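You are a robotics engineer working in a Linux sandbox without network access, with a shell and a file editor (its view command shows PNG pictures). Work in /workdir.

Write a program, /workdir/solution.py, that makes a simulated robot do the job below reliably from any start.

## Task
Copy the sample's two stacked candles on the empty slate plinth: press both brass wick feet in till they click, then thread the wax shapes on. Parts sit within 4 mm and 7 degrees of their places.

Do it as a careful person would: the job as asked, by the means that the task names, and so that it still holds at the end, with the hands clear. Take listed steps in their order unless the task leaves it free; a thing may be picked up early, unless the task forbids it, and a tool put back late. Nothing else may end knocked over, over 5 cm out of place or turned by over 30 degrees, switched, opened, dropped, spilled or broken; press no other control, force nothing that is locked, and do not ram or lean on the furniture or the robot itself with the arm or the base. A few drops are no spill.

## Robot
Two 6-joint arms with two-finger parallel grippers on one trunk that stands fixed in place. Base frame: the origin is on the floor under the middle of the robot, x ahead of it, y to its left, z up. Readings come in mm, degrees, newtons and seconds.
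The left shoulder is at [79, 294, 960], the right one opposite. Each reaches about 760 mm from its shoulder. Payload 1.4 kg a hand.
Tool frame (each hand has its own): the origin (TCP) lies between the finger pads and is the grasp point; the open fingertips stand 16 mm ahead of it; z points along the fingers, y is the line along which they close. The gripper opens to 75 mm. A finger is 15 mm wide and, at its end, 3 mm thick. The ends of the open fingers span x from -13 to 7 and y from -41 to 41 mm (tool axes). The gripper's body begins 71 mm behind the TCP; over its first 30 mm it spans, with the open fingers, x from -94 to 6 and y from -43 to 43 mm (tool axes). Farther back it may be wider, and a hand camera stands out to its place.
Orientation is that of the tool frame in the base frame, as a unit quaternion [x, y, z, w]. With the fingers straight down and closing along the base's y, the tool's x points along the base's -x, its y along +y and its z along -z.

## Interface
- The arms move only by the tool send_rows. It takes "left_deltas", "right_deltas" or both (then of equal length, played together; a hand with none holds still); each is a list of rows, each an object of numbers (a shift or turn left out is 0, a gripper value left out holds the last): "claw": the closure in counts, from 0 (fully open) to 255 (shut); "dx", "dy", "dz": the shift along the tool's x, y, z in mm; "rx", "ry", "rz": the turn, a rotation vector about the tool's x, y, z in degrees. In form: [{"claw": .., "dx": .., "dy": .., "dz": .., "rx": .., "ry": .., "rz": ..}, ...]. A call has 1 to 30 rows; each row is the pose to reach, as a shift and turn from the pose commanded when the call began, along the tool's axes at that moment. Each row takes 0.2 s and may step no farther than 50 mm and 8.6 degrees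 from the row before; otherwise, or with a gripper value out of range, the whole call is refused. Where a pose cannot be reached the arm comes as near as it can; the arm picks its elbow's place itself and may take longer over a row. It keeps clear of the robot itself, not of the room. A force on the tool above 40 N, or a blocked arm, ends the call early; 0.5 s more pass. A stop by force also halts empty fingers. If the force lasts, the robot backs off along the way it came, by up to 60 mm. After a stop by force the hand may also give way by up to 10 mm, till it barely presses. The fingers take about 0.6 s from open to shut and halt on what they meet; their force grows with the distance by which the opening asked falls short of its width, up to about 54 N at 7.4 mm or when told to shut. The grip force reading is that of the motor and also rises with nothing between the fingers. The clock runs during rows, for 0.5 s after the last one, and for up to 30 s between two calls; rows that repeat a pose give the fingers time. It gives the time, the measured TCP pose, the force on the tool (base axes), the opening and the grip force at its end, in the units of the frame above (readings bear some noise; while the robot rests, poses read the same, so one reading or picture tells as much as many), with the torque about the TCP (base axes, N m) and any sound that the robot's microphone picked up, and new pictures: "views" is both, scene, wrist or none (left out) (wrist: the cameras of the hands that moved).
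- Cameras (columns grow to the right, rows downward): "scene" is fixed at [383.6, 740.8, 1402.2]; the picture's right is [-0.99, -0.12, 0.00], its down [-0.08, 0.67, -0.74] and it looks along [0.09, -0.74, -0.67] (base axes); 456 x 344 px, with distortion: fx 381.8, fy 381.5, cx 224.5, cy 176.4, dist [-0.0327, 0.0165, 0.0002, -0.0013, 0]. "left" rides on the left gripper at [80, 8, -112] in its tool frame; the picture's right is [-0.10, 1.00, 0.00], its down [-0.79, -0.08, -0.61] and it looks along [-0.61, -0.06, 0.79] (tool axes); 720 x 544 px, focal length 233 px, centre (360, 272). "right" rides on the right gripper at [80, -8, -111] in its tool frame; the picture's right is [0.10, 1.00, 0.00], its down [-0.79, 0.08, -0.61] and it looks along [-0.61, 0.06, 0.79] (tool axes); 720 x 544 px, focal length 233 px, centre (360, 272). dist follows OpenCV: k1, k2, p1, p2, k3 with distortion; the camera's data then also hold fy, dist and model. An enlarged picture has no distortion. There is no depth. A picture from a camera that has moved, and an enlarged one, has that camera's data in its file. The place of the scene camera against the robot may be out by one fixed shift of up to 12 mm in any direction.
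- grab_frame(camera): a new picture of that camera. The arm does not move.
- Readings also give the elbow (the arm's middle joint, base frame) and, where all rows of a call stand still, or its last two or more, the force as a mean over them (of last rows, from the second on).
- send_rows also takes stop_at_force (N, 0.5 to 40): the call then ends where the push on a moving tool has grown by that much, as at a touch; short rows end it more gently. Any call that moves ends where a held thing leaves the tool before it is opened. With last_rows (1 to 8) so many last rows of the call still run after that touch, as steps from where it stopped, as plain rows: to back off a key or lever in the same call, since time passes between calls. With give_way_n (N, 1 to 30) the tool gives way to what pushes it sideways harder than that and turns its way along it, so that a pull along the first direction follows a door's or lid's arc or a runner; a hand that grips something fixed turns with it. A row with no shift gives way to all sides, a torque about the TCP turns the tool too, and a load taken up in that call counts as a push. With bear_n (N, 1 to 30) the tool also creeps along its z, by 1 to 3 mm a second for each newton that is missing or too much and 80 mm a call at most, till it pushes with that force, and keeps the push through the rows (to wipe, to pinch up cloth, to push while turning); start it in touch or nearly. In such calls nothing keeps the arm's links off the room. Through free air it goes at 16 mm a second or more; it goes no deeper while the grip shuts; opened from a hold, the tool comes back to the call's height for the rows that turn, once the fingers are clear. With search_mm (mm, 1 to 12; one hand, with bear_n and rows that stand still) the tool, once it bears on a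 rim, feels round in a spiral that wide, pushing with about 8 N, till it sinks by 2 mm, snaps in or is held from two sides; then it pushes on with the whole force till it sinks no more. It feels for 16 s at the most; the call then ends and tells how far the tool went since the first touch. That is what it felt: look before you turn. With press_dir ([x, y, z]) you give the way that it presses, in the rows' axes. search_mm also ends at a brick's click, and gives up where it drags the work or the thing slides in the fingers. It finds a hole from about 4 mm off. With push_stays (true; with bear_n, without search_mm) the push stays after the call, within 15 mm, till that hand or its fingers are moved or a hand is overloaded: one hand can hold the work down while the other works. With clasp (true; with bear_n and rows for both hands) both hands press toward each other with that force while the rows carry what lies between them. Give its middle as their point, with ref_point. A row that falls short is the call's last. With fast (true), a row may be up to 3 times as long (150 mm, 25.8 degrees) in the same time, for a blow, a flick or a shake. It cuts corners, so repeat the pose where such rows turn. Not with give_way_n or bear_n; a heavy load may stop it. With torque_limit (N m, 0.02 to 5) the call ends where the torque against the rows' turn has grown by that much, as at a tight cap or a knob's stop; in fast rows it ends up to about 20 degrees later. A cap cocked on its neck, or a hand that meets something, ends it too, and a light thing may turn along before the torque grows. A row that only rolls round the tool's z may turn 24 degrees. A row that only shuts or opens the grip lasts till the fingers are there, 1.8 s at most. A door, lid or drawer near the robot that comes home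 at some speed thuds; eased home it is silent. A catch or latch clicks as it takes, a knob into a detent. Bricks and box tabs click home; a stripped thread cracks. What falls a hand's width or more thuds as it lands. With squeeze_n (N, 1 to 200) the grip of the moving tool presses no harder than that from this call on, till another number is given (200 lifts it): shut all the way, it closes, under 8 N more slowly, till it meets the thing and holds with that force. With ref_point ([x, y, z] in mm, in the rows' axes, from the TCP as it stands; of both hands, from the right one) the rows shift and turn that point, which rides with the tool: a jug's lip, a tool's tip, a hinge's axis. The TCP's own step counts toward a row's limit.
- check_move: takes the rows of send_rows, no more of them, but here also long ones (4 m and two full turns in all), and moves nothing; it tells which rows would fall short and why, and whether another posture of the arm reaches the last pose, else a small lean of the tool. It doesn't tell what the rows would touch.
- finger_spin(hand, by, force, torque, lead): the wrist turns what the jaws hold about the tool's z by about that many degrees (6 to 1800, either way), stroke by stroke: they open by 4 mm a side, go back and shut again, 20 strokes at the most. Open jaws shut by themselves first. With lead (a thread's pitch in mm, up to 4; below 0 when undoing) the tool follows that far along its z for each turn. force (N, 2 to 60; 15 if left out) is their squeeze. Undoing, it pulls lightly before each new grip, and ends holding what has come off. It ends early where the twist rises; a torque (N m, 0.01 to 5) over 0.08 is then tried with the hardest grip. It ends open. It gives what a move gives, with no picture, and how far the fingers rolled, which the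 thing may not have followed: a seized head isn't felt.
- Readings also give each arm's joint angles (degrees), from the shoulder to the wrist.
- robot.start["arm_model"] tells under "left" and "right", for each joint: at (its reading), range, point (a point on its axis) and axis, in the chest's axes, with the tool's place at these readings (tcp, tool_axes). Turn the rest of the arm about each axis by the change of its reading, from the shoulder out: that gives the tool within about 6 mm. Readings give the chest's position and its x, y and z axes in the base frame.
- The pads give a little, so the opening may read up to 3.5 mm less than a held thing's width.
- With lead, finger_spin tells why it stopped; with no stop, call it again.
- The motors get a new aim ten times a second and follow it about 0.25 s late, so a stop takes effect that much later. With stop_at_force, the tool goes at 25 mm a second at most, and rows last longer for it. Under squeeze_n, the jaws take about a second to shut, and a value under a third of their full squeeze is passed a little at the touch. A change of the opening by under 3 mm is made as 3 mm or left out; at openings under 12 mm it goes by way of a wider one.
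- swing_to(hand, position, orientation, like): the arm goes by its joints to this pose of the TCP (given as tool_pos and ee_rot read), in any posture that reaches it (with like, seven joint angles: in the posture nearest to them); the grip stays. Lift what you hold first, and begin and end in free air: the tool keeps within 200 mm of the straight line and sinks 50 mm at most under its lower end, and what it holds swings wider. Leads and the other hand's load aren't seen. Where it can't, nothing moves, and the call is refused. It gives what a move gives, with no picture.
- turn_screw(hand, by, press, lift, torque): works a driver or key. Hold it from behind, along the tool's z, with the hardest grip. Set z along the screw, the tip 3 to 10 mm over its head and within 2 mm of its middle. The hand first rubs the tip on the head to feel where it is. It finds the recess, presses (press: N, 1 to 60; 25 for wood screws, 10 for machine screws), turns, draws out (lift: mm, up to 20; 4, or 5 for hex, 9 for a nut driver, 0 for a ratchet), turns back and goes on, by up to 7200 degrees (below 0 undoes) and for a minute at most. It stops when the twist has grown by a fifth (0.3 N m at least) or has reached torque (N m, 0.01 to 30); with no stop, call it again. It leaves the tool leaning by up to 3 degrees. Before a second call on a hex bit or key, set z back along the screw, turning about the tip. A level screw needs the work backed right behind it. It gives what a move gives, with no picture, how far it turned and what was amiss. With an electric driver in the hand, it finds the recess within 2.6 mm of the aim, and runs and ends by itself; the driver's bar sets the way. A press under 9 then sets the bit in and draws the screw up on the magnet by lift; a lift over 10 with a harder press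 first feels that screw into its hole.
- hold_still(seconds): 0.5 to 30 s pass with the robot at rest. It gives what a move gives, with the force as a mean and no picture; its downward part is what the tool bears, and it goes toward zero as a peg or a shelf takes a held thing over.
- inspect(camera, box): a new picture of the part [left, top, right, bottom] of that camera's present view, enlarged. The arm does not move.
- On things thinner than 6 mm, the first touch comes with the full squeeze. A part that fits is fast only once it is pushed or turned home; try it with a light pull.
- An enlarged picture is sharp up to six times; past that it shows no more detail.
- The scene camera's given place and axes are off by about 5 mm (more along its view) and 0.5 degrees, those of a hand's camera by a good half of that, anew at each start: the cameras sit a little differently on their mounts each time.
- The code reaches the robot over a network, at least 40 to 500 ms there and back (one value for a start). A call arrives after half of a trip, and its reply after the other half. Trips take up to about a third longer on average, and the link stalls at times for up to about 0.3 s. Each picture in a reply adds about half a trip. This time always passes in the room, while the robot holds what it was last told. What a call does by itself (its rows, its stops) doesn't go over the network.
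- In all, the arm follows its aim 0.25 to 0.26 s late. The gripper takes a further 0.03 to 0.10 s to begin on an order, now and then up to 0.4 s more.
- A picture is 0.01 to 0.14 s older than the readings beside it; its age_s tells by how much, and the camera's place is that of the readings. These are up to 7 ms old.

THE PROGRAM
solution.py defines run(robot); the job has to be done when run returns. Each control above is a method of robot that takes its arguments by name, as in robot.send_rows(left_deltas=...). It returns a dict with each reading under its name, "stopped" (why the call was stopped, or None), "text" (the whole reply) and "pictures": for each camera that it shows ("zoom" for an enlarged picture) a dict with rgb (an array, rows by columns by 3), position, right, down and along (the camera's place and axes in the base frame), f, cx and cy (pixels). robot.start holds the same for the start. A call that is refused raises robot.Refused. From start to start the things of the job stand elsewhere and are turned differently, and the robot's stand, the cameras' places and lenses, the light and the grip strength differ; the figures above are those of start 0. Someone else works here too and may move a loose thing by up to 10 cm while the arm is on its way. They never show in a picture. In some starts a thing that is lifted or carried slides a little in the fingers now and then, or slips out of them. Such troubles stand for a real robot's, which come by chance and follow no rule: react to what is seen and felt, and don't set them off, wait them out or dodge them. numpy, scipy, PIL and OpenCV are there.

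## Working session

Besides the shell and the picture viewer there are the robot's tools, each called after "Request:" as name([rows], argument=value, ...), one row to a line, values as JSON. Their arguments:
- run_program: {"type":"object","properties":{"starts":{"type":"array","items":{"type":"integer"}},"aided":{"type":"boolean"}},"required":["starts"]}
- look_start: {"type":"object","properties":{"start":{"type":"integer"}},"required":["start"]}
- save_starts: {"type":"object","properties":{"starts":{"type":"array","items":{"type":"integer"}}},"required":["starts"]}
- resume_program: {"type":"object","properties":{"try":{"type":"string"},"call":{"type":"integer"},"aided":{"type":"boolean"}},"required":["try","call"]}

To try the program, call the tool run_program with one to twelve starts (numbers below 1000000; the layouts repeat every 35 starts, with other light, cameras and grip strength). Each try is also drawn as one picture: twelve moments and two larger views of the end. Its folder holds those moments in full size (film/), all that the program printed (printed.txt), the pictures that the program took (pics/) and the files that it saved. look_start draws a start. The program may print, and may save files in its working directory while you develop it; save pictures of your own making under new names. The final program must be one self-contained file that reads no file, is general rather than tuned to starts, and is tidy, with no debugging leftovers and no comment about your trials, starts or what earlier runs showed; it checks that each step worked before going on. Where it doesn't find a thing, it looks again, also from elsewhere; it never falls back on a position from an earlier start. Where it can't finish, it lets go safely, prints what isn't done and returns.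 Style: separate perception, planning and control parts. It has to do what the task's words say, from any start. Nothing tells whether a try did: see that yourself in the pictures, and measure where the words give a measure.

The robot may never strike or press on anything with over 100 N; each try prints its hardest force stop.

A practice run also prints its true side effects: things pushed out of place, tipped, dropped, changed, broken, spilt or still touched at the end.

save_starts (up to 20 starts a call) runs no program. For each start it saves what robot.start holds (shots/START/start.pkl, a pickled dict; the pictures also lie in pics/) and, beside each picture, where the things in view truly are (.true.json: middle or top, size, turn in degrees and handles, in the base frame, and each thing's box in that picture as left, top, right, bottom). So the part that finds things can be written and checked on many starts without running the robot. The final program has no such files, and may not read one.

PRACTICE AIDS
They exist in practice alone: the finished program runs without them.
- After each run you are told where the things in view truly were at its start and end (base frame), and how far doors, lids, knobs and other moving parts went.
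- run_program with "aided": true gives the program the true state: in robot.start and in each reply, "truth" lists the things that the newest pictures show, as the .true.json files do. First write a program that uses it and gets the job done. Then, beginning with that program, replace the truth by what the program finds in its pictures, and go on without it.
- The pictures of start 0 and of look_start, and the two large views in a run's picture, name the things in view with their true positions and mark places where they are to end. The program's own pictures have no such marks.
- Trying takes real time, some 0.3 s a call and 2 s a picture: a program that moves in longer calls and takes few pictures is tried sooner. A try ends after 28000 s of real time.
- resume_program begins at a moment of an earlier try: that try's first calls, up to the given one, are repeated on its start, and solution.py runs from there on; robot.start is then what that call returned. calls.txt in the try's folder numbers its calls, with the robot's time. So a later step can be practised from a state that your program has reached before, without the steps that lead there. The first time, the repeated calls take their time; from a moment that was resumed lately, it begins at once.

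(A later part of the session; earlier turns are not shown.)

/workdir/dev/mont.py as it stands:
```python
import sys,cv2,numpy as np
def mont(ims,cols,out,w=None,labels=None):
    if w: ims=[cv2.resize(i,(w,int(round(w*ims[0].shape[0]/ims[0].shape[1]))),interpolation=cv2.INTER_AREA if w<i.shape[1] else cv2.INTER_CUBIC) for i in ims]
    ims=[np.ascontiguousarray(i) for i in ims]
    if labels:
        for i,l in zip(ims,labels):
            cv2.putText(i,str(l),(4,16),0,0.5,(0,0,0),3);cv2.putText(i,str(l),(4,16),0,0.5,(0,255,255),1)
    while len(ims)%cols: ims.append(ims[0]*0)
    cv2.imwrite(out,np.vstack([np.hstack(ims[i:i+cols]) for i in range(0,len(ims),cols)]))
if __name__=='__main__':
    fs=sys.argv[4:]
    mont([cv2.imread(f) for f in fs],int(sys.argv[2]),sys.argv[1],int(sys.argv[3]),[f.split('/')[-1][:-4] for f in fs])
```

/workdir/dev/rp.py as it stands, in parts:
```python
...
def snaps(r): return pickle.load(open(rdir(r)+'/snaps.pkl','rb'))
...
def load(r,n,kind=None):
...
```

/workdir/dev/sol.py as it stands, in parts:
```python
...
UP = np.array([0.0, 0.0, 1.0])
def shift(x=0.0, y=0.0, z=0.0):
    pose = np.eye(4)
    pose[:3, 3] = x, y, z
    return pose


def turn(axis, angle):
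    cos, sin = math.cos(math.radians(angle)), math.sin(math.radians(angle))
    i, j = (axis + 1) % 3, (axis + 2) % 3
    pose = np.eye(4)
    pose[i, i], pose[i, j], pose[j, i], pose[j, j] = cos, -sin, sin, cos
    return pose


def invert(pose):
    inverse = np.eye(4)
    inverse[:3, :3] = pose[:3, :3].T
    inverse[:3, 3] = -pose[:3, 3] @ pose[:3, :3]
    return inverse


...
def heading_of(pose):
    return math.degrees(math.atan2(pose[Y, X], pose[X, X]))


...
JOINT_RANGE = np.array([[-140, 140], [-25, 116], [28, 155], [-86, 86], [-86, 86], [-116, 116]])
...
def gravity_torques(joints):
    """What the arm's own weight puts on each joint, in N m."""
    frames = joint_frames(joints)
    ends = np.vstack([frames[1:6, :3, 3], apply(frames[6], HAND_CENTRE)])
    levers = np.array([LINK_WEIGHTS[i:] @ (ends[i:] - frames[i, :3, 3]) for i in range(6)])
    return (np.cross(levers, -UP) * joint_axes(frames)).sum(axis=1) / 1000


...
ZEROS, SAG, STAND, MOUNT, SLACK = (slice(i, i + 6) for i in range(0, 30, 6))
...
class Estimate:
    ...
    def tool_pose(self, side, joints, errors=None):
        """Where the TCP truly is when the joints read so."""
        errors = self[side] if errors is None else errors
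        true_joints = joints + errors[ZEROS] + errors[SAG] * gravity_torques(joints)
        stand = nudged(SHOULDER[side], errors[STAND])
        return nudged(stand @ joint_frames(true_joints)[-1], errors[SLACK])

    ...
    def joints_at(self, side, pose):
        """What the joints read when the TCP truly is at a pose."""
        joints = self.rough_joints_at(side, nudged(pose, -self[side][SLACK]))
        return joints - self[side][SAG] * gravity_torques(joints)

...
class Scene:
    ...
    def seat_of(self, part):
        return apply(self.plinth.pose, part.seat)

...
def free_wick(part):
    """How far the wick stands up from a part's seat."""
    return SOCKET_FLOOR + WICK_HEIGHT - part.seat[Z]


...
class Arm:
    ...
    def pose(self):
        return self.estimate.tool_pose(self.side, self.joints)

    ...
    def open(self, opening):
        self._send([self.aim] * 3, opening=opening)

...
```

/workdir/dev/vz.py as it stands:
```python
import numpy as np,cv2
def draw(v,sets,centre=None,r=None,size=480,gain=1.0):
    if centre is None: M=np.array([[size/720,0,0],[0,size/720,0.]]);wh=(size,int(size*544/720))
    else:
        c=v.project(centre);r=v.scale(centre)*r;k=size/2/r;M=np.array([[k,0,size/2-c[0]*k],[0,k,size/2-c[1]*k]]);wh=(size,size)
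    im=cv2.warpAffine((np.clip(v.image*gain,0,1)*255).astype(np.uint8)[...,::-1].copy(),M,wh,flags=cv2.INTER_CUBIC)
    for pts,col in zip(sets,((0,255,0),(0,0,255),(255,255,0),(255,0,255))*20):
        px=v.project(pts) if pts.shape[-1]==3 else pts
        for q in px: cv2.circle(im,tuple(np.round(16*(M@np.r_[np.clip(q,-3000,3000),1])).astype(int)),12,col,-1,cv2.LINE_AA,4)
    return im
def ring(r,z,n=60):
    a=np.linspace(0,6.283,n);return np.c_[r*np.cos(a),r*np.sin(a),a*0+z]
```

Request:
run_program(starts=[124,133,143,149,85,86,87,88,90,91,92,93], aided=true)

```text
start 124: the program ran to its end; ended at 923 s after 463 calls; force stops 0; side effects: none; picture: runs/035_start124/film.png
truly, at the start (base frame, mm): empty slate plinth middle [276.0, -73.0, 750.0], turned 9.0 degrees; red wax disc middle [462.0, -146.0, 748.0], turned -8.0 degrees; cream wax rosette middle [282.0, 95.0, 749.0], turned -100.0 degrees; green wax saucer middle [330.0, -465.0, 751.0], turned -26.0 degrees; yellow wax disc middle [357.0, 131.0, 748.0], turned -180.0 degrees; pink wax rosette middle [209.0, -279.0, 749.0], turned -129.0 degrees; blue wax cone middle [458.0, -45.0, 753.0], turned 114.0 degrees; teal wax disc middle [537.0, 260.0, 748.0], turned 72.0 degrees; orange wax ball middle [355.0, -335.0, 755.0], turned 127.0 degrees; purple wax rosette middle [297.0, -255.0, 749.0], turned -91.0 degrees; cream wax saucer middle [342.0, 219.0, 751.0], turned -170.0 degrees; red wax ball middle [310.0, -182.0, 755.0], turned -51.0 degrees; footed wick middle [261.0, 255.0, 811.0], turned -144.0 degrees; footed wick middle [481.0, -275.0, 811.0], turned -77.0 degrees; sample sign middle [578.0, -228.0, 766.0], turned -88.0 degrees; finished sample middle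 [655.0, 34.0, 818.0], turned -92.0 degrees
truly, at the end (base frame, mm): empty slate plinth middle [276.0, -74.0, 750.0], turned 9.0 degrees; red wax disc middle [225.0, -82.0, 777.0], turned 21.0 degrees; cream wax rosette middle [224.0, -81.0, 794.0], turned 77.0 degrees; green wax saucer middle [225.0, -82.0, 814.0], turned 74.0 degrees; yellow wax disc middle [224.0, -81.0, 833.0], turned -170.0 degrees; pink wax rosette middle [224.0, -81.0, 850.0], turned -13.0 degrees; blue wax cone middle [224.0, -82.0, 872.0], turned 94.0 degrees; teal wax disc middle [328.0, -65.0, 777.0], turned 41.0 degrees; orange wax ball middle [327.0, -65.0, 800.0], turned -113.0 degrees; purple wax rosette middle [327.0, -65.0, 824.0], turned -81.0 degrees; cream wax saucer middle [327.0, -66.0, 844.0], turned 70.0 degrees; red wax ball middle [327.0, -66.0, 870.0], turned -21.0 degrees; footed wick middle [327.0, -65.0, 826.0], turned -100.0 degrees; footed wick middle [225.0, -82.0, 826.0], turned 149.0 degrees
Trying again: the cream rosette is not where it was.
RESULT OK [0, 0, 0] calls 463 t 922.5 cpu 23

start 133: the program ran to its end; ended at 871 s after 457 calls; force stops 0; side effects: none; picture: runs/035_start133/film.png
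truly, at the start (base frame, mm): empty slate plinth middle [480.0, 160.0, 750.0], turned -178.0 degrees; red wax disc middle [491.0, -304.0, 748.0], turned -97.0 degrees; cream wax rosette middle [402.0, 294.0, 749.0], turned -75.0 degrees; green wax saucer middle [381.0, 39.0, 751.0], turned 66.0 degrees; yellow wax disc middle [645.0, 186.0, 748.0], turned -4.0 degrees; pink wax rosette middle [320.0, -105.0, 749.0], turned -70.0 degrees; blue wax cone middle [569.0, 365.0, 753.0], turned 110.0 degrees; teal wax disc middle [397.0, 425.0, 748.0], turned -97.0 degrees; orange wax ball middle [584.0, -50.0, 755.0], turned 103.0 degrees; purple wax rosette middle [418.0, -134.0, 749.0], turned -74.0 degrees; cream wax saucer middle [475.0, -23.0, 751.0], turned 38.0 degrees; red wax ball middle [489.0, -115.0, 755.0], turned -32.0 degrees; footed wick middle [298.0, 113.0, 811.0], turned -148.0 degrees; footed wick middle [370.0, -214.0, 811.0], turned 75.0 degrees
truly, at the end (base frame, mm): empty slate plinth middle [480.0, 160.0, 750.0], turned -178.0 degrees; red wax disc middle [532.0, 162.0, 777.0], turned -28.0 degrees; cream wax rosette middle [532.0, 163.0, 794.0], turned 25.0 degrees; green wax saucer middle [532.0, 163.0, 814.0], turned 135.0 degrees; yellow wax disc middle [532.0, 162.0, 833.0], turned -4.0 degrees; pink wax rosette middle [533.0, 163.0, 850.0], turned -20.0 degrees; blue wax cone middle [532.0, 162.0, 872.0], turned 90.0 degrees; teal wax disc middle [428.0, 158.0, 777.0], turned 132.0 degrees; orange wax ball middle [428.0, 157.0, 800.0], turned 143.0 degrees; purple wax rosette middle [428.0, 157.0, 824.0], turned -43.0 degrees; cream wax saucer middle [428.0, 158.0, 844.0], turned 58.0 degrees; red wax ball middle [428.0, 157.0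, 870.0], turned -12.0 degrees; footed wick middle [532.0, 163.0, 826.0], turned -177.0 degrees; footed wick middle [428.0, 158.0, 826.0], turned 55.0 degrees
RESULT OK [0, 0, 0] calls 457 t 870.3 cpu 20

start 143: the program ran to its end; ended at 1115 s after 562 calls; force stops 0; side effects: none; picture: runs/035_start143/film.png
truly, at the start (base frame, mm): empty slate plinth middle [577.0, 156.0, 750.0], turned -175.0 degrees; red wax disc middle [503.0, -358.0, 748.0], turned -102.0 degrees; cream wax rosette middle [352.0, 136.0, 749.0], turned -101.0 degrees; green wax saucer middle [292.0, -104.0, 751.0], turned 149.0 degrees; yellow wax disc middle [305.0, 5.0, 748.0], turned -11.0 degrees; pink wax rosette middle [465.0, -183.0, 749.0], turned -94.0 degrees; blue wax cone middle [326.0, 325.0, 753.0], turned 169.0 degrees; teal wax disc middle [455.0, 263.0, 748.0], turned 174.0 degrees; orange wax ball middle [380.0, -129.0, 755.0], turned 149.0 degrees; purple wax rosette middle [327.0, -282.0, 749.0], turned -60.0 degrees; cream wax saucer middle [506.0, -12.0, 751.0], turned 153.0 degrees; red wax ball middle [619.0, -258.0, 755.0], turned 85.0 degrees; footed wick middle [583.0, -175.0, 811.0], turned -94.0 degrees; footed wick middle [304.0, -188.0, 811.0], turned 159.0 degrees; finished sample middle [723.0, -44.0, 818.0], turned -102.0 degrees; sample sign middle [733.0, -274.0, 766.0], turned -120.0 degrees
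truly, at the end (base frame, mm): empty slate plinth middle [576.0, 156.0, 750.0], turned -175.0 degrees; red wax disc middle [627.0, 161.0, 777.0], turned -175.0 degrees; cream wax rosette middle [627.0, 161.0, 794.0], turned -62.0 degrees; green wax saucer middle [627.0, 161.0, 814.0], turned -134.0 degrees; yellow wax disc middle [627.0, 161.0, 833.0], turned 43.0 degrees; pink wax rosette middle [627.0, 161.0, 850.0], turned -62.0 degrees; blue wax cone middle [627.0, 162.0, 872.0], turned 79.0 degrees; teal wax disc middle [524.0, 151.0, 777.0], turned 14.0 degrees; orange wax ball middle [524.0, 151.0, 800.0], turned -54.0 degrees; purple wax rosette middle [524.0, 151.0, 824.0], turned -19.0 degrees; cream wax saucer middle [525.0, 151.0, 844.0], turned 175.0 degrees; red wax ball middle [524.0, 150.0, 870.0], turned 125.0 degrees; footed wick middle [628.0, 161.0, 826.0], turned -128.0 degrees; footed wick middle [525.0, 151.0, 826.0], turned -163.0 degrees
Trying again: stopped in row 6 (left hand): the held thing left the tool; the commanded pose is now the measured one.
Trying again: stopped in row 5 (left hand): the held thing left the tool; the commanded pose is now the measured one.
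Trying again: stopped in row 5 (left hand): the held thing left the tool; the commanded pose is now the measured one.
RESULT OK [0, 0, -2] calls 562 t 1113.9 cpu 30

start 149: the program ran to its end; ended at 811 s after 461 calls; force stops 0; side effects: none; picture: runs/035_start149/film.png
truly, at the start (base frame, mm): empty slate plinth middle [480.0, 165.0, 750.0], turned 176.0 degrees; red wax disc middle [577.0, -136.0, 748.0], turned -139.0 degrees; cream wax rosette middle [382.0, 298.0, 749.0], turned -95.0 degrees; green wax saucer middle [576.0, 43.0, 751.0], turned -150.0 degrees; yellow wax disc middle [406.0, 391.0, 748.0], turned -142.0 degrees; pink wax rosette middle [333.0, -71.0, 749.0], turned -96.0 degrees; blue wax cone middle [448.0, 307.0, 753.0], turned -85.0 degrees; teal wax disc middle [558.0, 389.0, 748.0], turned 44.0 degrees; orange wax ball middle [443.0, 17.0, 755.0], turned -13.0 degrees; purple wax rosette middle [442.0, -63.0, 749.0], turned -74.0 degrees; cream wax saucer middle [314.0, 175.0, 751.0], turned -168.0 degrees; red wax ball middle [591.0, -250.0, 755.0], turned -67.0 degrees; footed wick middle [354.0, 473.0, 811.0], turned 22.0 degrees; footed wick middle [498.0, -318.0, 811.0], turned 65.0 degrees
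truly, at the end (base frame, mm): empty slate plinth middle [480.0, 164.0, 750.0], turned 176.0 degrees; red wax disc middle [531.0, 160.0, 777.0], turned -169.0 degrees; cream wax rosette middle [531.0, 160.0, 794.0], turned -139.0 degrees; green wax saucer middle [531.0, 161.0, 814.0], turned -139.0 degrees; yellow wax disc middle [531.0, 161.0, 833.0], turned -172.0 degrees; pink wax rosette middle [532.0, 161.0, 850.0], turned -72.0 degrees; blue wax cone middle [532.0, 160.0, 872.0], turned -105.0 degrees; teal wax disc middle [428.0, 168.0, 777.0], turned -176.0 degrees; orange wax ball middle [429.0, 168.0, 800.0], turned -33.0 degrees; purple wax rosette middle [428.0, 168.0, 824.0], turned -49.0 degrees; cream wax saucer middle [429.0, 169.0, 844.0], turned -157.0 degrees; red wax ball middle [428.0, 168.0, 870.0], turned -30.0 degrees; footed wick middle [428.0, 168.0, 826.0], turned -1.0 degrees; footed wick middle [532.0, 161.0, 826.0], turned 115.0 degrees
Trying again: stopped in row 5 (left hand): the held thing left the tool; the commanded pose is now the measured one.
RESULT OK [0, 0, 0] calls 461 t 811.0 cpu 23

start 85: the program ran to its end; ended at 775 s after 441 calls; force stops 0; side effects: none; picture: runs/035_start85/film.png
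truly, at the start (base frame, mm): empty slate plinth middle [296.0, -20.0, 750.0], turned -161.0 degrees; red wax disc middle [325.0, -295.0, 748.0], turned 10.0 degrees; cream wax rosette middle [200.0, 189.0, 749.0], turned -81.0 degrees; green wax saucer middle [422.0, -186.0, 751.0], turned -66.0 degrees; yellow wax disc middle [349.0, 204.0, 748.0], turned -151.0 degrees; pink wax rosette middle [241.0, -172.0, 749.0], turned -98.0 degrees; blue wax cone middle [436.0, 222.0, 753.0], turned -36.0 degrees; teal wax disc middle [523.0, 251.0, 748.0], turned -145.0 degrees; orange wax ball middle [494.0, -92.0, 755.0], turned 99.0 degrees; purple wax rosette middle [309.0, -150.0, 749.0], turned -82.0 degrees; cream wax saucer middle [450.0, 347.0, 751.0], turned -110.0 degrees; red wax ball middle [406.0, -338.0, 755.0], turned 165.0 degrees; footed wick middle [414.0, 122.0, 811.0], turned -92.0 degrees; footed wick middle [464.0, 12.0, 811.0], turned -2.0 degrees; sample sign middle [584.0, -224.0, 766.0], turned -95.0 degrees; finished sample middle [633.0, 74.0, 818.0], turned -92.0 degrees
truly, at the end (base frame, mm): empty slate plinth middle [296.0, -20.0, 750.0], turned -161.0 degrees; red wax disc middle [346.0, -4.0, 777.0], turned 5.0 degrees; cream wax rosette middle [345.0, -2.0, 794.0], turned -26.0 degrees; green wax saucer middle [346.0, -4.0, 814.0], turned 15.0 degrees; yellow wax disc middle [345.0, -3.0, 833.0], turned 159.0 degrees; pink wax rosette middle [345.0, -4.0, 850.0], turned -161.0 degrees; blue wax cone middle [345.0, -3.0, 872.0], turned -76.0 degrees; teal wax disc middle [247.0, -36.0, 777.0], turned 85.0 degrees; orange wax ball middle [248.0, -37.0, 800.0], turned 148.0 degrees; purple wax rosette middle [247.0, -36.0, 824.0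], turned -71.0 degrees; cream wax saucer middle [246.0, -36.0, 844.0], turned 180.0 degrees; red wax ball middle [247.0, -37.0, 870.0], turned -116.0 degrees; footed wick middle [346.0, -3.0, 826.0], turned -111.0 degrees; footed wick middle [247.0, -36.0, 826.0], turned -2.0 degrees
Trying again: the red disc is not where it was.
RESULT OK [0, 0, 0] calls 441 t 774.7 cpu 23

start 86: the program ran to its end; ended at 773 s after 441 calls; force stops 0; side effects: none; picture: runs/035_start86/film.png
truly, at the start (base frame, mm): empty slate plinth middle [444.0, 81.0, 750.0], turned 16.0 degrees; red wax disc middle [631.0, -66.0, 748.0], turned -152.0 degrees; cream wax rosette middle [335.0, 336.0, 749.0], turned -97.0 degrees; green wax saucer middle [312.0, -172.0, 751.0], turned -35.0 degrees; yellow wax disc middle [371.0, 442.0, 748.0], turned 156.0 degrees; pink wax rosette middle [310.0, -57.0, 749.0], turned -103.0 degrees; blue wax cone middle [596.0, 189.0, 753.0], turned -140.0 degrees; teal wax disc middle [553.0, 410.0, 748.0], turned 16.0 degrees; orange wax ball middle [596.0, 72.0, 755.0], turned -72.0 degrees; purple wax rosette middle [409.0, -77.0, 749.0], turned -93.0 degrees; cream wax saucer middle [526.0, 514.0, 751.0], turned 134.0 degrees; red wax ball middle [407.0, -256.0, 755.0], turned 161.0 degrees; footed wick middle [276.0, 216.0, 811.0], turned -169.0 degrees; footed wick middle [355.0, 205.0, 811.0], turned -164.0 degrees; finished sample middle [721.0, 172.0, 818.0], turned -83.0 degrees
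truly, at the end (base frame, mm): empty slate plinth middle [444.0, 81.0, 750.0], turned 16.0 degrees; red wax disc middle [393.0, 66.0, 777.0], turned -122.0 degrees; cream wax rosette middle [393.0, 67.0, 794.0], turned 129.0 degrees; green wax saucer middle [393.0, 67.0, 814.0], turned 95.0 degrees; yellow wax disc middle [393.0, 67.0, 833.0], turned 116.0 degrees; pink wax rosette middle [394.0, 67.0, 850.0], turned -96.0 degrees; blue wax cone middle [393.0, 67.0, 872.0], turned -100.0 degrees; teal wax disc middle [494.0, 96.0, 777.0], turned 176.0 degrees; orange wax ball middle [494.0, 96.0, 800.0], turned -60.0 degrees; purple wax rosette middle [493.0, 96.0, 824.0], turned -119.0 degrees; cream wax saucer middle [493.0, 95.0, 844.0], turned 85.0 degrees; red wax ball middle [493.0, 95.0, 870.0], turned 161.0 degrees; footed wick middle [494.0, 95.0, 826.0], turned 170.0 degrees; footed wick middle [394.0, 67.0, 826.0], turned -173.0 degrees
RESULT OK [0, 0, 0] calls 441 t 772.8 cpu 19

start 87: the program ran to its end; ended at 952 s after 509 calls; force stops 0; side effects: none; picture: runs/035_start87/film.png
truly, at the start (base frame, mm): empty slate plinth middle [564.0, 56.0, 750.0], turned 92.0 degrees; red wax disc middle [321.0, 71.0, 748.0], turned 134.0 degrees; cream wax rosette middle [324.0, 299.0, 749.0], turned -84.0 degrees; green wax saucer middle [298.0, -287.0, 751.0], turned 163.0 degrees; yellow wax disc middle [406.0, 482.0, 748.0], turned -49.0 degrees; pink wax rosette middle [301.0, -62.0, 749.0], turned -116.0 degrees; blue wax cone middle [296.0, 165.0, 753.0], turned 170.0 degrees; teal wax disc middle [503.0, 335.0, 748.0], turned -114.0 degrees; orange wax ball middle [234.0, 24.0, 755.0], turned 95.0 degrees;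 purple wax rosette middle [418.0, -62.0, 749.0], turned -116.0 degrees; cream wax saucer middle [406.0, 336.0, 751.0], turned 85.0 degrees; red wax ball middle [423.0, -186.0, 755.0], turned 77.0 degrees; footed wick middle [533.0, 243.0, 811.0], turned -151.0 degrees; footed wick middle [393.0, 227.0, 811.0], turned -32.0 degrees; sample sign middle [642.0, -126.0, 766.0], turned -95.0 degrees
truly, at the end (base frame, mm): empty slate plinth middle [563.0, 56.0, 750.0], turned 92.0 degrees; red wax disc middle [565.0, 4.0, 777.0], turned 113.0 degrees; cream wax rosette middle [565.0, 4.0, 794.0], turned -110.0 degrees; green wax saucer middle [565.0, 4.0, 814.0], turned -127.0 degrees; yellow wax disc middle [565.0, 4.0, 833.0], turned -76.0 degrees; pink wax rosette middle [566.0, 4.0, 850.0], turned -66.0 degrees; blue wax cone middle [565.0, 3.0, 872.0], turned 130.0 degrees; teal wax disc middle [562.0, 108.0, 777.0], turned -117.0 degrees; orange wax ball middle [561.0, 108.0, 800.0], turned -34.0 degrees; purple wax rosette middle [562.0, 108.0, 824.0], turned -88.0 degrees; cream wax saucer middle [561.0, 107.0, 844.0], turned 95.0 degrees; red wax ball middle [561.0, 107.0, 870.0], turned 117.0 degrees; footed wick middle [562.0, 108.0, 826.0], turned -151.0 degrees; footed wick middle [565.0, 4.0, 826.0], turned -62.0 degrees
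Trying again: something holds the hand back.
Trying again: stopped in row 22 (left hand): the held thing left the tool; the commanded pose is now the measured one.
RESULT OK [0, 0, 0] calls 509 t 951.8 cpu 22

start 88: the program ran to its end; ended at 837 s after 441 calls; force stops 0; side effects: none; picture: runs/035_start88/film.png
truly, at the start (base frame, mm): empty slate plinth middle [384.0, 44.0, 750.0], turned 68.0 degrees; red wax disc middle [241.0, -51.0, 748.0], turned -65.0 degrees; cream wax rosette middle [247.0, 219.0, 749.0], turned -107.0 degrees; green wax saucer middle [563.0, -147.0, 751.0], turned 168.0 degrees; yellow wax disc middle [555.0, 139.0, 748.0], turned -155.0 degrees; pink wax rosette middle [237.0, -140.0, 749.0], turned -88.0 degrees; blue wax cone middle [330.0, 248.0, 753.0], turned -9.0 degrees; teal wax disc middle [399.0, 325.0, 748.0], turned 76.0 degrees; orange wax ball middle [523.0, -48.0, 755.0], turned -24.0 degrees; purple wax rosette middle [403.0, -123.0, 749.0], turned -83.0 degrees; cream wax saucer middle [492.0, 277.0, 751.0], turned -104.0 degrees; red wax ball middle [418.0, -389.0, 755.0], turned 70.0 degrees; footed wick middle [234.0, 131.0, 811.0], turned 171.0 degrees; footed wick middle [319.0, -381.0, 811.0], turned 61.0 degrees; finished sample middle [713.0, 110.0, 818.0], turned -78.0 degrees
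truly, at the end (base frame, mm): empty slate plinth middle [384.0, 44.0, 750.0], turned 68.0 degrees; red wax disc middle [364.0, -3.0, 777.0], turned -145.0 degrees; cream wax rosette middle [364.0, -4.0, 794.0], turned 91.0 degrees; green wax saucer middle [364.0, -5.0, 814.0], turned 148.0 degrees; yellow wax disc middle [364.0, -4.0, 833.0], turned 165.0 degrees; pink wax rosette middle [364.0, -4.0, 850.0], turned 113.0 degrees; blue wax cone middle [364.0, -5.0, 872.0], turned -119.0 degrees; teal wax disc middle [404.0, 92.0, 777.0], turned 155.0 degrees; purple wax rosette middle [403.0, 93.0, 824.0], turned -67.0 degrees; cream wax saucer middle [403.0, 92.0, 844.0], turned -134.0 degrees; red wax ball middle [402.0, 92.0, 870.0], turned 130.0 degrees; footed wick middle [403.0, 92.0, 826.0], turned 110.0 degrees; footed wick middle [365.0, -4.0, 826.0], turned -59.0 degrees
Trying again: the purple rosette is not where it was.
RESULT OK [0, 0, 0] calls 441 t 836.8 cpu 22

start 90: the program ran to its end; ended at 1014 s after 478 calls; force stops 0; side effects: none; picture: runs/035_start90/film.png
truly, at the start (base frame, mm): empty slate plinth middle [311.0, 95.0, 750.0], turned 85.0 degrees; red wax disc middle [438.0, -200.0, 748.0], turned 161.0 degrees; cream wax rosette middle [346.0, 242.0, 749.0], turned -91.0 degrees; green wax saucer middle [238.0, -183.0, 751.0], turned 103.0 degrees; yellow wax disc middle [254.0, 484.0, 748.0], turned 71.0 degrees; pink wax rosette middle [271.0, -56.0, 749.0], turned -77.0 degrees; blue wax cone middle [545.0, 175.0, 753.0], turned -149.0 degrees; teal wax disc middle [501.0, 448.0, 748.0], turned -91.0 degrees; orange wax ball middle [556.0, -12.0, 755.0], turned -105.0 degrees; purple wax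 rosette middle [425.0, -12.0, 749.0], turned -76.0 degrees; cream wax saucer middle [454.0, 181.0, 751.0], turned -112.0 degrees; red wax ball middle [492.0, -102.0, 755.0], turned -96.0 degrees; footed wick middle [297.0, 348.0, 811.0], turned 51.0 degrees; footed wick middle [476.0, 69.0, 811.0], turned -128.0 degrees; finished sample middle [680.0, 108.0, 818.0], turned -93.0 degrees; sample sign middle [637.0, -88.0, 766.0], turned -102.0 degrees
truly, at the end (base frame, mm): empty slate plinth middle [311.0, 95.0, 750.0], turned 85.0 degrees; red wax disc middle [306.0, 43.0, 777.0], turned 140.0 degrees; cream wax rosette middle [307.0, 42.0, 794.0], turned 85.0 degrees; green wax saucer middle [307.0, 42.0, 814.0], turned 35.0 degrees; yellow wax disc middle [307.0, 43.0, 833.0], turned 22.0 degrees; pink wax rosette middle [308.0, 43.0, 850.0], turned -72.0 degrees; blue wax cone middle [308.0, 43.0, 872.0], turned -39.0 degrees; teal wax disc middle [316.0, 147.0, 777.0], turned -22.0 degrees; orange wax ball middle [315.0, 147.0, 800.0], turned -74.0 degrees; purple wax rosette middle [315.0, 146.0, 824.0], turned -5.0 degrees; cream wax saucer middle [315.0, 147.0, 844.0], turned -42.0 degrees; red wax ball middle [315.0, 146.0, 870.0], turned -67.0 degrees; footed wick middle [316.0, 147.0, 826.0], turned 26.0 degrees; footed wick middle [307.0, 43.0, 826.0], turned -71.0 degrees
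Trying again: stopped in row 20 (left hand): the held thing left the tool; the commanded pose is now the measured one.
RESULT OK [0, 0, 0] calls 478 t 1013.1 cpu 24

start 91: the program ran to its end; ended at 928 s after 444 calls; force stops 0; side effects: none; picture: runs/035_start91/film.png
truly, at the start (base frame, mm): empty slate plinth middle [492.0, 39.0, 750.0], turned -108.0 degrees; red wax disc middle [572.0, -120.0, 748.0], turned -12.0 degrees; cream wax rosette middle [387.0, 265.0, 749.0], turned -66.0 degrees; green wax saucer middle [379.0, -316.0, 751.0], turned -28.0 degrees; yellow wax disc middle [285.0, 437.0, 748.0], turned -160.0 degrees; pink wax rosette middle [286.0, -76.0, 749.0], turned -96.0 degrees; blue wax cone middle [466.0, 380.0, 753.0], turned -33.0 degrees; teal wax disc middle [312.0, 23.0, 748.0], turned -64.0 degrees; orange wax ball middle [586.0, -208.0, 755.0], turned -114.0 degrees; purple wax rosette middle [411.0, -144.0, 749.0], turned -96.0 degrees; cream wax saucer middle [561.0, 294.0, 751.0], turned 91.0 degrees; red wax ball middle [284.0, -356.0, 755.0], turned -21.0 degrees; footed wick middle [293.0, 161.0, 811.0], turned 100.0 degrees; footed wick middle [249.0, -182.0, 811.0], turned 138.0 degrees; finished sample middle [688.0, 146.0, 818.0], turned -104.0 degrees
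truly, at the end (base frame, mm): empty slate plinth middle [492.0, 39.0, 750.0], turned -108.0 degrees; red wax disc middle [508.0, 89.0, 777.0], turned -112.0 degrees; cream wax rosette middle [508.0, 89.0, 794.0], turned 49.0 degrees; green wax saucer middle [508.0, 88.0, 814.0], turned 32.0 degrees; yellow wax disc middle [507.0, 89.0, 833.0], turned -140.0 degrees; pink wax rosette middle [507.0, 89.0, 850.0], turned -63.0 degrees; blue wax cone middle [507.0, 89.0, 872.0], turned -73.0 degrees; teal wax disc middle [476.0, -10.0, 777.0], turned 116.0 degrees; orange wax ball middle [475.0, -9.0, 800.0], turned -94.0 degrees; purple wax rosette middle [475.0, -11.0, 824.0], turned -86.0 degrees; cream wax saucer middle [475.0, -9.0, 844.0], turned 61.0 degrees; red wax ball middle [475.0, -9.0, 870.0], turned -82.0 degrees; footed wick middle [508.0, 89.0, 826.0], turned 38.0 degrees; footed wick middle [475.0, -10.0, 826.0], turned -171.0 degrees
RESULT OK [0, 0, 0] calls 444 t 927.6 cpu 19

start 92: the program ran to its end; ended at 818 s after 431 calls; force stops 0; side effects: none; picture: runs/035_start92/film.png
truly, at the start (base frame, mm): empty slate plinth middle [500.0, 189.0, 750.0], turned -94.0 degrees; red wax disc middle [623.0, 28.0, 748.0], turned 57.0 degrees; cream wax rosette middle [395.0, 347.0, 749.0], turned -65.0 degrees; green wax saucer middle [448.0, -157.0, 751.0], turned 160.0 degrees; yellow wax disc middle [363.0, 178.0, 748.0], turned -147.0 degrees; pink wax rosette middle [349.0, -76.0, 749.0], turned -58.0 degrees; blue wax cone middle [699.0, 283.0, 753.0], turned 92.0 degrees; teal wax disc middle [566.0, 422.0, 748.0], turned -161.0 degrees; orange wax ball middle [438.0, 13.0, 755.0], turned 29.0 degrees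; purple wax rosette middle [510.0, 8.0, 749.0], turned -91.0 degrees; cream wax saucer middle [365.0, 510.0, 751.0], turned 24.0 degrees; red wax ball middle [523.0, -80.0, 755.0], turned 56.0 degrees; footed wick middle [648.0, 369.0, 811.0], turned -44.0 degrees; footed wick middle [453.0, -357.0, 811.0], turned 49.0 degrees
truly, at the end (base frame, mm): empty slate plinth middle [499.0, 189.0, 750.0], turned -94.0 degrees; red wax disc middle [502.0, 241.0, 777.0], turned 127.0 degrees; cream wax rosette middle [502.0, 242.0, 794.0], turned 19.0 degrees; green wax saucer middle [502.0, 242.0, 814.0], turned -149.0 degrees; yellow wax disc middle [502.0, 241.0, 833.0], turned -137.0 degrees; pink wax rosette middle [502.0, 242.0, 850.0], turned -26.0 degrees; blue wax cone middle [502.0, 241.0, 872.0], turned 52.0 degrees; teal wax disc middle [495.0, 137.0, 777.0], turned 159.0 degrees; orange wax ball middle [497.0, 137.0, 800.0], turned 49.0 degrees; purple wax rosette middle [496.0, 138.0, 824.0], turned -71.0 degrees; cream wax saucer middle [496.0, 137.0, 844.0], turned -26.0 degrees; red wax ball middle [495.0, 137.0, 870.0], turned 76.0 degrees; footed wick middle [503.0, 241.0, 826.0], turned -64.0 degrees; footed wick middle [496.0, 137.0, 826.0], turned 153.0 degrees
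RESULT OK [0, 0, 0] calls 431 t 817.4 cpu 18

start 93: the program ran to its end; ended at 734 s after 441 calls; force stops 0; side effects: none; picture: runs/035_start93/film.png
truly, at the start (base frame, mm): empty slate plinth middle [473.0, 176.0, 750.0], turned -177.0 degrees; red wax disc middle [540.0, -64.0, 748.0], turned -41.0 degrees; cream wax rosette middle [287.0, 267.0, 749.0], turned -127.0 degrees; green wax saucer middle [349.0, -174.0, 751.0], turned -59.0 degrees; yellow wax disc middle [313.0, 520.0, 748.0], turned -140.0 degrees; pink wax rosette middle [425.0, -29.0, 749.0], turned -76.0 degrees; blue wax cone middle [571.0, 452.0, 753.0], turned -107.0 degrees; teal wax disc middle [670.0, 536.0, 748.0], turned 111.0 degrees; orange wax ball middle [406.0, 305.0, 755.0], turned -151.0 degrees; purple wax rosette middle [530.0, 26.0, 749.0], turned -75.0 degrees; cream wax saucer middle [296.0, 185.0, 751.0], turned 87.0 degrees; red wax ball middle [395.0, -103.0, 755.0], turned 4.0 degrees; footed wick middle [430.0, 396.0, 811.0], turned 37.0 degrees; footed wick middle [323.0, 115.0, 811.0], turned -18.0 degrees; sample sign middle [624.0, 11.0, 766.0], turned -92.0 degrees
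truly, at the end (base frame, mm): empty slate plinth middle [473.0, 176.0, 750.0], turned -177.0 degrees; red wax disc middle [524.0, 178.0, 777.0], turned -80.0 degrees; cream wax rosette middle [525.0, 178.0, 794.0], turned -65.0 degrees; green wax saucer middle [524.0, 178.0, 814.0], turned 51.0 degrees; yellow wax disc middle [525.0, 178.0, 833.0], turned 170.0 degrees; pink wax rosette middle [524.0, 179.0, 850.0], turned 2.0 degrees; blue wax cone middle [524.0, 178.0, 872.0], turned -137.0 degrees; teal wax disc middle [420.0, 174.0, 777.0], turned 141.0 degrees; orange wax ball middle [420.0, 173.0, 800.0], turned 109.0 degrees; purple wax rosette middle [421.0, 174.0, 824.0], turned -65.0 degrees; cream wax saucer middle [421.0, 173.0, 844.0], turned 27.0 degrees; red wax ball middle [420.0, 174.0, 870.0], turned 104.0 degrees; footed wick middle [525.0, 178.0, 826.0], turned 6.0 degrees; footed wick middle [421.0, 173.0, 826.0], turned -38.0 degrees
RESULT OK [0, -1, 0] calls 441 t 733.5 cpu 18
```

```bash
cd /workdir && grep -B16 -A12 "holds the hand" runs/035_start87/log.txt | cut -c1-260; grep -h -c TWIST runs/035_*/log.txt | tr '\n' ' '; grep -h aligned runs/035_*/log.txt | awk '{print $6"/"$8"/"$10}' | sort -n | tr '\n' ' '
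```

```text
 192  406.6   let go [-2.2 -0.5  4.1]
 195  410.5   look #195 right f636 n=2 P 0.1s cream rosette:missing>mounted@[558.9  -5.5]
 196  410.5   flutes -0.1 true 1.5 0
 196  410.5 ==  orange ball
 196  410.5   plan [226.6  21.7] right h150 ease 0.70 lean 45.0 tcp [-4.2 17.1] y 0.0 roll 0.0 via None 0.3s
 199  419.5   look #199 right f233 n=2 0.1s
 201  424.3   settle 1 [ 3.4 -0.3  2.2]
 203  425.5   look #203 right f818 n=1 0.1s
 204  427.3   settle 1 [ 1.4 -0.3  2. ]
 206  429.6   settle 2 [-0.  -0.7 -0.9]
 208  432.8   close 36.9
 209  434.5   stance h20 low 8 ease 0.70
 212  442.9   grip #212 w 36.9 was lean 45.0 tcp [-4.5 15.2] y 0.0 roll 0.0 now lean 44.4 tcp [-4.3 15.7] y 0.1 roll -0.1
 213  442.9   look #213 right f489 n=2 P 0.1s
 216  449.4   grip #216 w 36.9 was lean 44.4 tcp [-4.4 15.7] y 0.0 roll 0.0 now lean 44.5 tcp [-4.2 15.7] y 0.1 roll -0.1
 217  449.4   look #217 right f339 n=1 0.1s
 221  455.0 SETBACK something holds the hand back
 221  455.0   TRACE [ -4.7  -2.8 -22.4] [-0.5  1.4  5.1] [-0.4  1.4  7.5] [-1.3  0.7  2.5] [43.6 61.1 32.4 38.1 17.  20.7]
 222  455.9   close 36.9
 222  455.9   rest [450.  50. 740.] h20 tilt 0 ease 0.96 0.0s
 224  461.1   grip #224 w 36.9 was lean 44.5 tcp [-4.3 15.7] y 0.0 roll 0.0 now lean 44.5 tcp [-4.2 15.7] y 0.0 roll -0.0
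 226  465.1   settle 2 [ 1.  -0.6  1.1]
 227  465.1   grip #227 w 36.9 was lean 44.5 tcp [-4.3 15.7] y 0.0 roll 0.0 now lean 44.4 tcp [-3.9 15.7] y -0.0 roll 0.2
 228  468.1   let go [-1.2 -2.  -2.4]
 231  471.2   look #231 right f501 n=1 P 0.1s
 232  471.2   look #232 right f233 n=1 P 0.1s
 233  471.2   examine #233 orange ball at [455.1  51. ] True standing (array([450.3,  50. , 740. ]), 0) true [([457.0, 56.0, 755.0], 0)]
 233  471.2   plan [450.3  50. ] left h-20 ease 0.98 lean 45.0 tcp [-4.2 17.1] y 0.0 roll 0.0 via None 0.3s
 238  497.0   look #238 left f233 n=5 P 0.1s
0 0 0 0 0 0 0 0 1 0 0 0 0.11/0/0.2 0.18/-0/0.4 0.43/0/0.2 0.64/0/0.1 0.74/-0/0.3 0.75/0/-0.0 0.79/-0/0.2 0.83/0/0.3 0.85/0/0.0 0.88/-0/0.0 0.89/0/0.0 0.90/-0/-0.0 0.90/-0/0.1 0.90/0/0.2 0.91/-0/-0.0 0.91/0/0.5 0.92/-0/0.2 0.93/-0/0.4 0.93/0/0.0 0.93/0/0.0 0.96/0/-0.0 0.98/-0/0.2 0.98/0/-0.2 0.98/0/0.1 0.99/-0/-0.0 0.99/-0/-0.1 0.99/-0/-0.1 0.99/-0/-0.3 0.99/0/-0.3 0.99/0/0.0 0.99/0/0.1 1.00/0/-0.0 1.00/0/-0.0 1.00/0/-0.1 1.00/0/-0.2 1.00/0/0.1 
```

```bash
cd /workdir && sed -n 213,223p runs/035_start87/calls.txt | cut -c1-400; ls runs/035_start87; cd dev; python3 - <<'EOF'
from rp import *
np.set_printoptions(precision=1,suppress=True,linewidth=200)
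for (n,k),s in snaps('35.87').items():
    if 211<=n<=224:
        sc,sh,a=load('35.87',n,k);print(n,k,sh.joints,sc.estimate.tool_pose(sh.side,sh.joints)[:3,3],sc.plinth.pose[:2,3],[(t['name'],t['centre'],t['tilt']) for t in sh.truth if 'orange' in t['name'] or 'wick' in t['name']])
EOF
```

```text
213 443.6 s inspect
214 448.2 s send_rows
215 449.4 s send_rows
216 449.7 s inspect
217 450.1 s inspect
218 451.9 s send_rows
219 452.9 s send_rows
220 453.8 s send_rows
221 455.0 s send_rows
222 455.9 s send_rows
223 461.1 s send_rows
calls.txt
film
film.png
log.txt
pics
printed.txt
snaps.pkl
solution.py
212 grip [47.1 36.5 70.8 25.8 19.6 23.1] [480.4  71.6 944.2] [558.2  46.8] [('orange wax ball', [490.0, 80.0, 943.0], 0), ('footed wick', [562.0, 108.0, 826.0], 0), ('footed wick', [565.0, 4.0, 826.0], 0)]
213 observe [47.1 36.5 70.8 25.8 19.6 23.1] [480.4  71.6 944.2] [558.2  46.8] [('orange wax ball', [490.0, 80.0, 943.0], 0), ('footed wick', [562.0, 108.0, 826.0], 0), ('footed wick', [565.0, 4.0, 826.0], 0)]
216 grip [43.7 64.9 20.9 46.9 17.1 20.8] [551.2  97.9 935.8] [558.2  46.8] [('orange wax ball', [549.0, 100.0, 921.0], 2), ('footed wick', [562.0, 108.0, 826.0], 0), ('footed wick', [565.0, 4.0, 826.0], 0)]
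217 observe [43.7 64.8 21.1 46.8 17.1 20.8] [551.2  97.8 935.7] [558.2  46.8] [('orange wax ball', [551.0, 102.0, 931.0], 1), ('footed wick', [562.0, 108.0, 826.0], 0), ('footed wick', [565.0, 4.0, 826.0], 0)]
224 grip [47.9 28.  84.1 21.7 19.8 24. ] [447.   47.4 941.3] [558.4  47. ] [('orange wax ball', [459.0, 58.0, 942.0], 1), ('footed wick', [562.0, 108.0, 826.0], 0), ('footed wick', [565.0, 4.0, 826.0], 0)]
```

```bash
cd /workdir/dev; python3 - <<'EOF'
from rp import *
out=[];tot=0
for d in sorted(glob.glob('/workdir/runs/03[2-5]_*')):
    r=d.split('/')[-1].replace('_start','.');tot+=1
    for (n,k),s in snaps(r).items():
        j=s['joints'];lo=j-JOINT_RANGE[:,0];hi=JOINT_RANGE[:,1]-j
        m=np.minimum(lo,hi)
        if m.min()<-0.8 or j[2]<30: out.append((round(m.min(),1),int(m.argmin()),r,n,k[0]))
print(tot,len(out));print(' '.join(f'{a}/j{b}:{r}#{n}{k}' for a,b,r,n,k in sorted(out)[:70]))
EOF
grep -h -E "TRACE" /workdir/runs/03[0-5]_*/log.txt | cut -c1-220
```

```text
44 176
-14.2/j2:034.98#421g -14.2/j2:034.98#422o -7.1/j2:035.87#216g -6.9/j2:035.87#217o -6.1/j2:035.143#174o -6.1/j2:035.143#175e -5.7/j2:035.143#157o -5.5/j2:033.77#100o -4.5/j2:034.98#119g -4.5/j2:034.98#120o -4.2/j2:032.62#388o -4.2/j2:033.70#436o -3.9/j2:032.60#249o -3.8/j2:033.69#111o -3.7/j2:033.69#436g -3.7/j2:033.69#437o -3.7/j2:035.133#437g -3.7/j2:035.133#438o -3.3/j2:035.91#104o -3.1/j2:032.65#40o -3.0/j2:033.75#195o -2.9/j2:035.143#180o -2.8/j2:034.108#201o -2.7/j2:034.83#136o -2.6/j2:032.60#98o -2.6/j2:033.80#68o -2.6/j2:035.133#371o -2.5/j2:032.65#131o -2.4/j2:034.114#132o -2.4/j2:035.133#370g -2.2/j2:033.69#309g -2.2/j2:033.69#310o -2.2/j2:033.77#135o -2.1/j2:032.63#113o -2.1/j2:034.108#86g -2.1/j2:034.82#81g -2.1/j2:034.82#82o -2.0/j2:032.63#112g -2.0/j2:035.91#135o -1.9/j2:032.64#318o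 -1.9/j2:033.76#87o -1.9/j2:035.90#108o -1.9/j3:032.61#200o -1.8/j2:033.76#86g -1.8/j2:035.85#265o -1.7/j2:034.114#254o -1.7/j2:035.133#322o -1.7/j2:035.93#381o -1.6/j2:032.59#174o -1.6/j2:032.64#131o -1.6/j2:035.133#290o -1.5/j2:035.85#46o -1.4/j2:032.63#403g -1.4/j2:032.63#404o -1.4/j2:034.108#148g -1.3/j2:034.98#347o -1.3/j2:035.86#321o -1.3/j2:035.88#349o -1.2/j2:033.72#103o -1.2/j2:034.98#482o -1.1/j2:033.76#396o -1.0/j2:032.59#162o -1.0/j2:033.69#263o -0.9/j2:035.92#102o -0.9/j3:034.98#195o -0.9/j3:034.98#196e -0.9/j3:034.98#197e -0.9/j3:034.98#198e -0.8/j2:032.68#324o -0.7/j2:033.72#83g
 221  455.0   TRACE [ -4.7  -2.8 -22.4] [-0.5  1.4  5.1] [-0.4  1.4  7.5] [-1.3  0.7  2.5] [43.6 61.1 32.4 38.1 17.  20.7]
```

```bash
cd /workdir; show(){ awk -v a=$2 -v b=$3 '$1>=a && $1<=b' runs/$1/log.txt | cut -c1-150; echo; }; show 034_start98 412 430; show 034_start98 112 126; show 035_start143 152 160; show 033_start77 96 103; cd dev; python3 - <<'EOF'
from rp import *
np.set_printoptions(precision=1,suppress=True,linewidth=200)
for r,ns in (('34.98',(119,120,421,422)),('35.143',(157,)),('33.77',(100,))):
  for n in ns:
        sc,sh,a=load(r,n);print(r,n,sh.joints,sc.estimate.tool_pose(sh.side,sh.joints)[:3,3],sc.estimate[sh.side][ZEROS],sc.estimate[sh.side][SAG]*gravity_torques(sh.joints))
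EOF
```

```text
 413  845.6   close 45.6
 414  847.4   stance h-10 low 0 ease 0.99
 416  852.9   grip #416 w 45.6 was lean 14.8 tcp [-1.8 16.5] y 0.0 roll 0.0 now lean 13.9 tcp [-2.9 16.7] y -0.1 roll -0.5
 417  852.9   look #417 left f604 n=1 P 0.1s
 418  852.9   flutes 3.9 true 2.0 0
 421  857.6   grip #421 w 45.6 was lean 13.9 tcp [-2.3 16.7] y 0.0 roll 0.0 now lean 14.1 tcp [-2.8 16.7] y -0.1 roll -0.4
 422  857.6   look #422 left f664 n=1 P 0.1s
 426  863.5   settle 4 [-1.4 -0.4 -4.3]
 427  865.7   over [-0.4 -0.2 -4.9]
 428  868.8   let go [-0.3  0.5 -0.2]

 112  261.8   close 52.9
 113  263.7   stance h70 low 4 ease 0.44
 115  268.9   grip #115 w 52.9 was lean 53.8 tcp [-4.3 15.9] y 0.0 roll 0.0 now lean 54.0 tcp [-3.7 16.9] y -0.0 roll 0.3
 116  268.9   look #116 right f478 n=5 P 0.1s
 119  276.2   grip #119 w 52.9 was lean 54.0 tcp [-4.  16.9] y 0.0 roll 0.0 now lean 54.0 tcp [-3.7 16.9] y -0.0 roll 0.2
 120  276.2   look #120 right f347 n=4 P 0.1s

 152  347.3   examine #152 red disc at [563.4  45. ] True standing (array([568.9,  50.3, 740. ]), 0) true [([564.0, 45.0, 748.0], 0)]
 152  347.3   plan [568.9  50.3] left h40 ease 0.88 lean 50.0 tcp [-4.6 16.6] y 0.0 roll 0.0 via None 0.1s
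 157  371.7   look #157 left f233 n=3 P 0.1s
 159  376.3   settle 1 [0.3 0.2 3.7]

  96  229.4   look #96 left f688 n=3 P 0.1s footed wick:missing>mounted@[501.6 -74.7]
  96  229.4 ==  red disc
  96  229.4   plan [ 483.8 -461.2] right h-90 ease 0.93 lean -16.0 tcp [ 1.7 18.1] y 0.0 roll 0.0 via None 0.4s
 100  247.1   look #100 right f233 n=1 0.1s
 102  251.5   settle 1 [ 0.5 -0.3  2.8]

34.98 119 [ 40.6  66.5  23.5  39.3 -21.2 -19.4] [533.3 167.3 938.2] [-0.   0.4  0.3 -0.5 -2.7  1.8] [0.  0.6 0.1 0.4 0.1 0. ]
34.98 120 [ 40.6  66.5  23.5  39.3 -21.2 -19.4] [533.3 167.4 938.2] [-0.   0.4  0.3 -0.5 -2.7  1.8] [0.  0.6 0.1 0.4 0.1 0. ]
34.98 421 [-15.5  63.9  13.8  89.8   0.6  -4.7] [531.7 174.9 942.3] [ 1.1  0.3 -1.1 -1.8 -1.2  0.8] [ 0.   0.5  0.5  0.1 -0.   0. ]
34.98 422 [-15.5  63.9  13.8  89.8   0.6  -4.7] [531.6 174.9 942.2] [ 1.1  0.3 -1.1 -1.8 -1.2  0.8] [ 0.   0.5  0.5  0.1 -0.   0. ]
35.143 157 [-37.6  63.7  22.3  79.3 -49.2 -71.1] [551.1  58.8 938.4] [ 0.9  0.3 -0.8 -0.   1.1  0.6] [0.  0.8 0.5 0.  0.3 0. ]
33.77 100 [-30.3  60.5  22.5  84.1 -10.2  60.9] [ 536.1 -496.7  948.5] [-0.3  1.2 -0.2  1.7 -2.8 -2.7] [ 0.   0.3  0.3  0.1  0.  -0. ]
```

```bash
cd /workdir/dev; cat > h1.py <<'EOF'
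from rp import *
import re
out=[]
for d in sorted(glob.glob('/workdir/runs/03[2-5]_*')):
    r=d.split('/')[-1].replace('_start','.');L=open(d+'/log.txt').read().split('\n');S=snaps(r)
    for a,b,c in zip(L,L[1:],L[2:]):
        if '  grip #' in a and '  look #' in b and ('settle' in c or 'holds the hand' in c):
            n=int(a.split()[0]);s=S[n,'grip']
            if s['args'][0]>12: continue
            j=s['joints'];k=int(c.split()[3]) if 'settle' in c else 9
            if j[2]>45: out.append((j[2],j[2],k,r,n,0));continue
            sc,sh,(p,g)=load(r,n,'grip');t=sc.estimate.tool_pose(sh.side,j)
            h=heading_of(t@invert(g));hv=shift(*(sc.seat_of(p)+UP*(free_wick(p)+23.5)))@turn(Z,h)@g
            T=[[x['centre'][2] for x in S[m,kk]['truth'] if x['name'].replace(' wax','')==p.name] for m,kk in ((n,'grip'),(n+1,'observe'))]
            out.append((sc.estimate.joints_at(sh.side,hv)[2],j[2],k,r,n,T[0][0]-T[1][0] if T[0] and T[1] else 0))
out.sort();print(len(out))
for o in out[:22]: print('cmd %.1f read %.1f calls %d %s #%d dz %.0f'%o)
for lo,hi in ((0,26),(26,32),(32,40),(40,60),(60,200)):
    k=[o[2] for o in out if lo<=o[0]<hi];print(lo,hi,len(k),round(np.mean(k),2),max(k))
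EOF
python3 h1.py
```

```text
487
cmd 19.6 read 13.8 calls 4 034.98 #421 dz 0
cmd 21.2 read 20.9 calls 9 035.87 #216 dz -10
cmd 25.5 read 23.5 calls 7 034.98 #119 dz 0
cmd 25.7 read 26.6 calls 6 032.63 #403 dz 1
cmd 25.9 read 31.4 calls 2 033.76 #125 dz 0
cmd 26.7 read 25.6 calls 6 035.133 #370 dz 0
cmd 27.5 read 25.8 calls 7 033.69 #309 dz 0
cmd 27.8 read 26.0 calls 5 032.63 #112 dz 0
cmd 28.2 read 29.2 calls 5 035.133 #116 dz 0
cmd 28.7 read 24.3 calls 3 033.69 #436 dz 0
cmd 31.1 read 29.2 calls 5 035.91 #122 dz 0
cmd 31.3 read 28.2 calls 7 033.76 #378 dz 0
cmd 31.9 read 31.2 calls 3 032.63 #478 dz 0
cmd 32.0 read 31.6 calls 7 034.114 #384 dz 0
cmd 32.2 read 33.5 calls 3 035.143 #402 dz -2
cmd 32.5 read 34.2 calls 7 033.79 #361 dz 0
cmd 32.7 read 32.7 calls 4 033.72 #264 dz 0
cmd 32.7 read 33.1 calls 4 032.66 #469 dz 0
cmd 32.8 read 32.0 calls 5 033.77 #152 dz 0
cmd 33.0 read 34.3 calls 4 034.82 #136 dz 0
cmd 33.2 read 33.3 calls 7 033.76 #315 dz 0
cmd 33.2 read 33.6 calls 6 035.149 #376 dz 0
0 26 5 5.6 9
26 32 9 5.33 7
32 40 41 5.15 7
40 60 114 4.71 7
60 200 318 4.33 7
```

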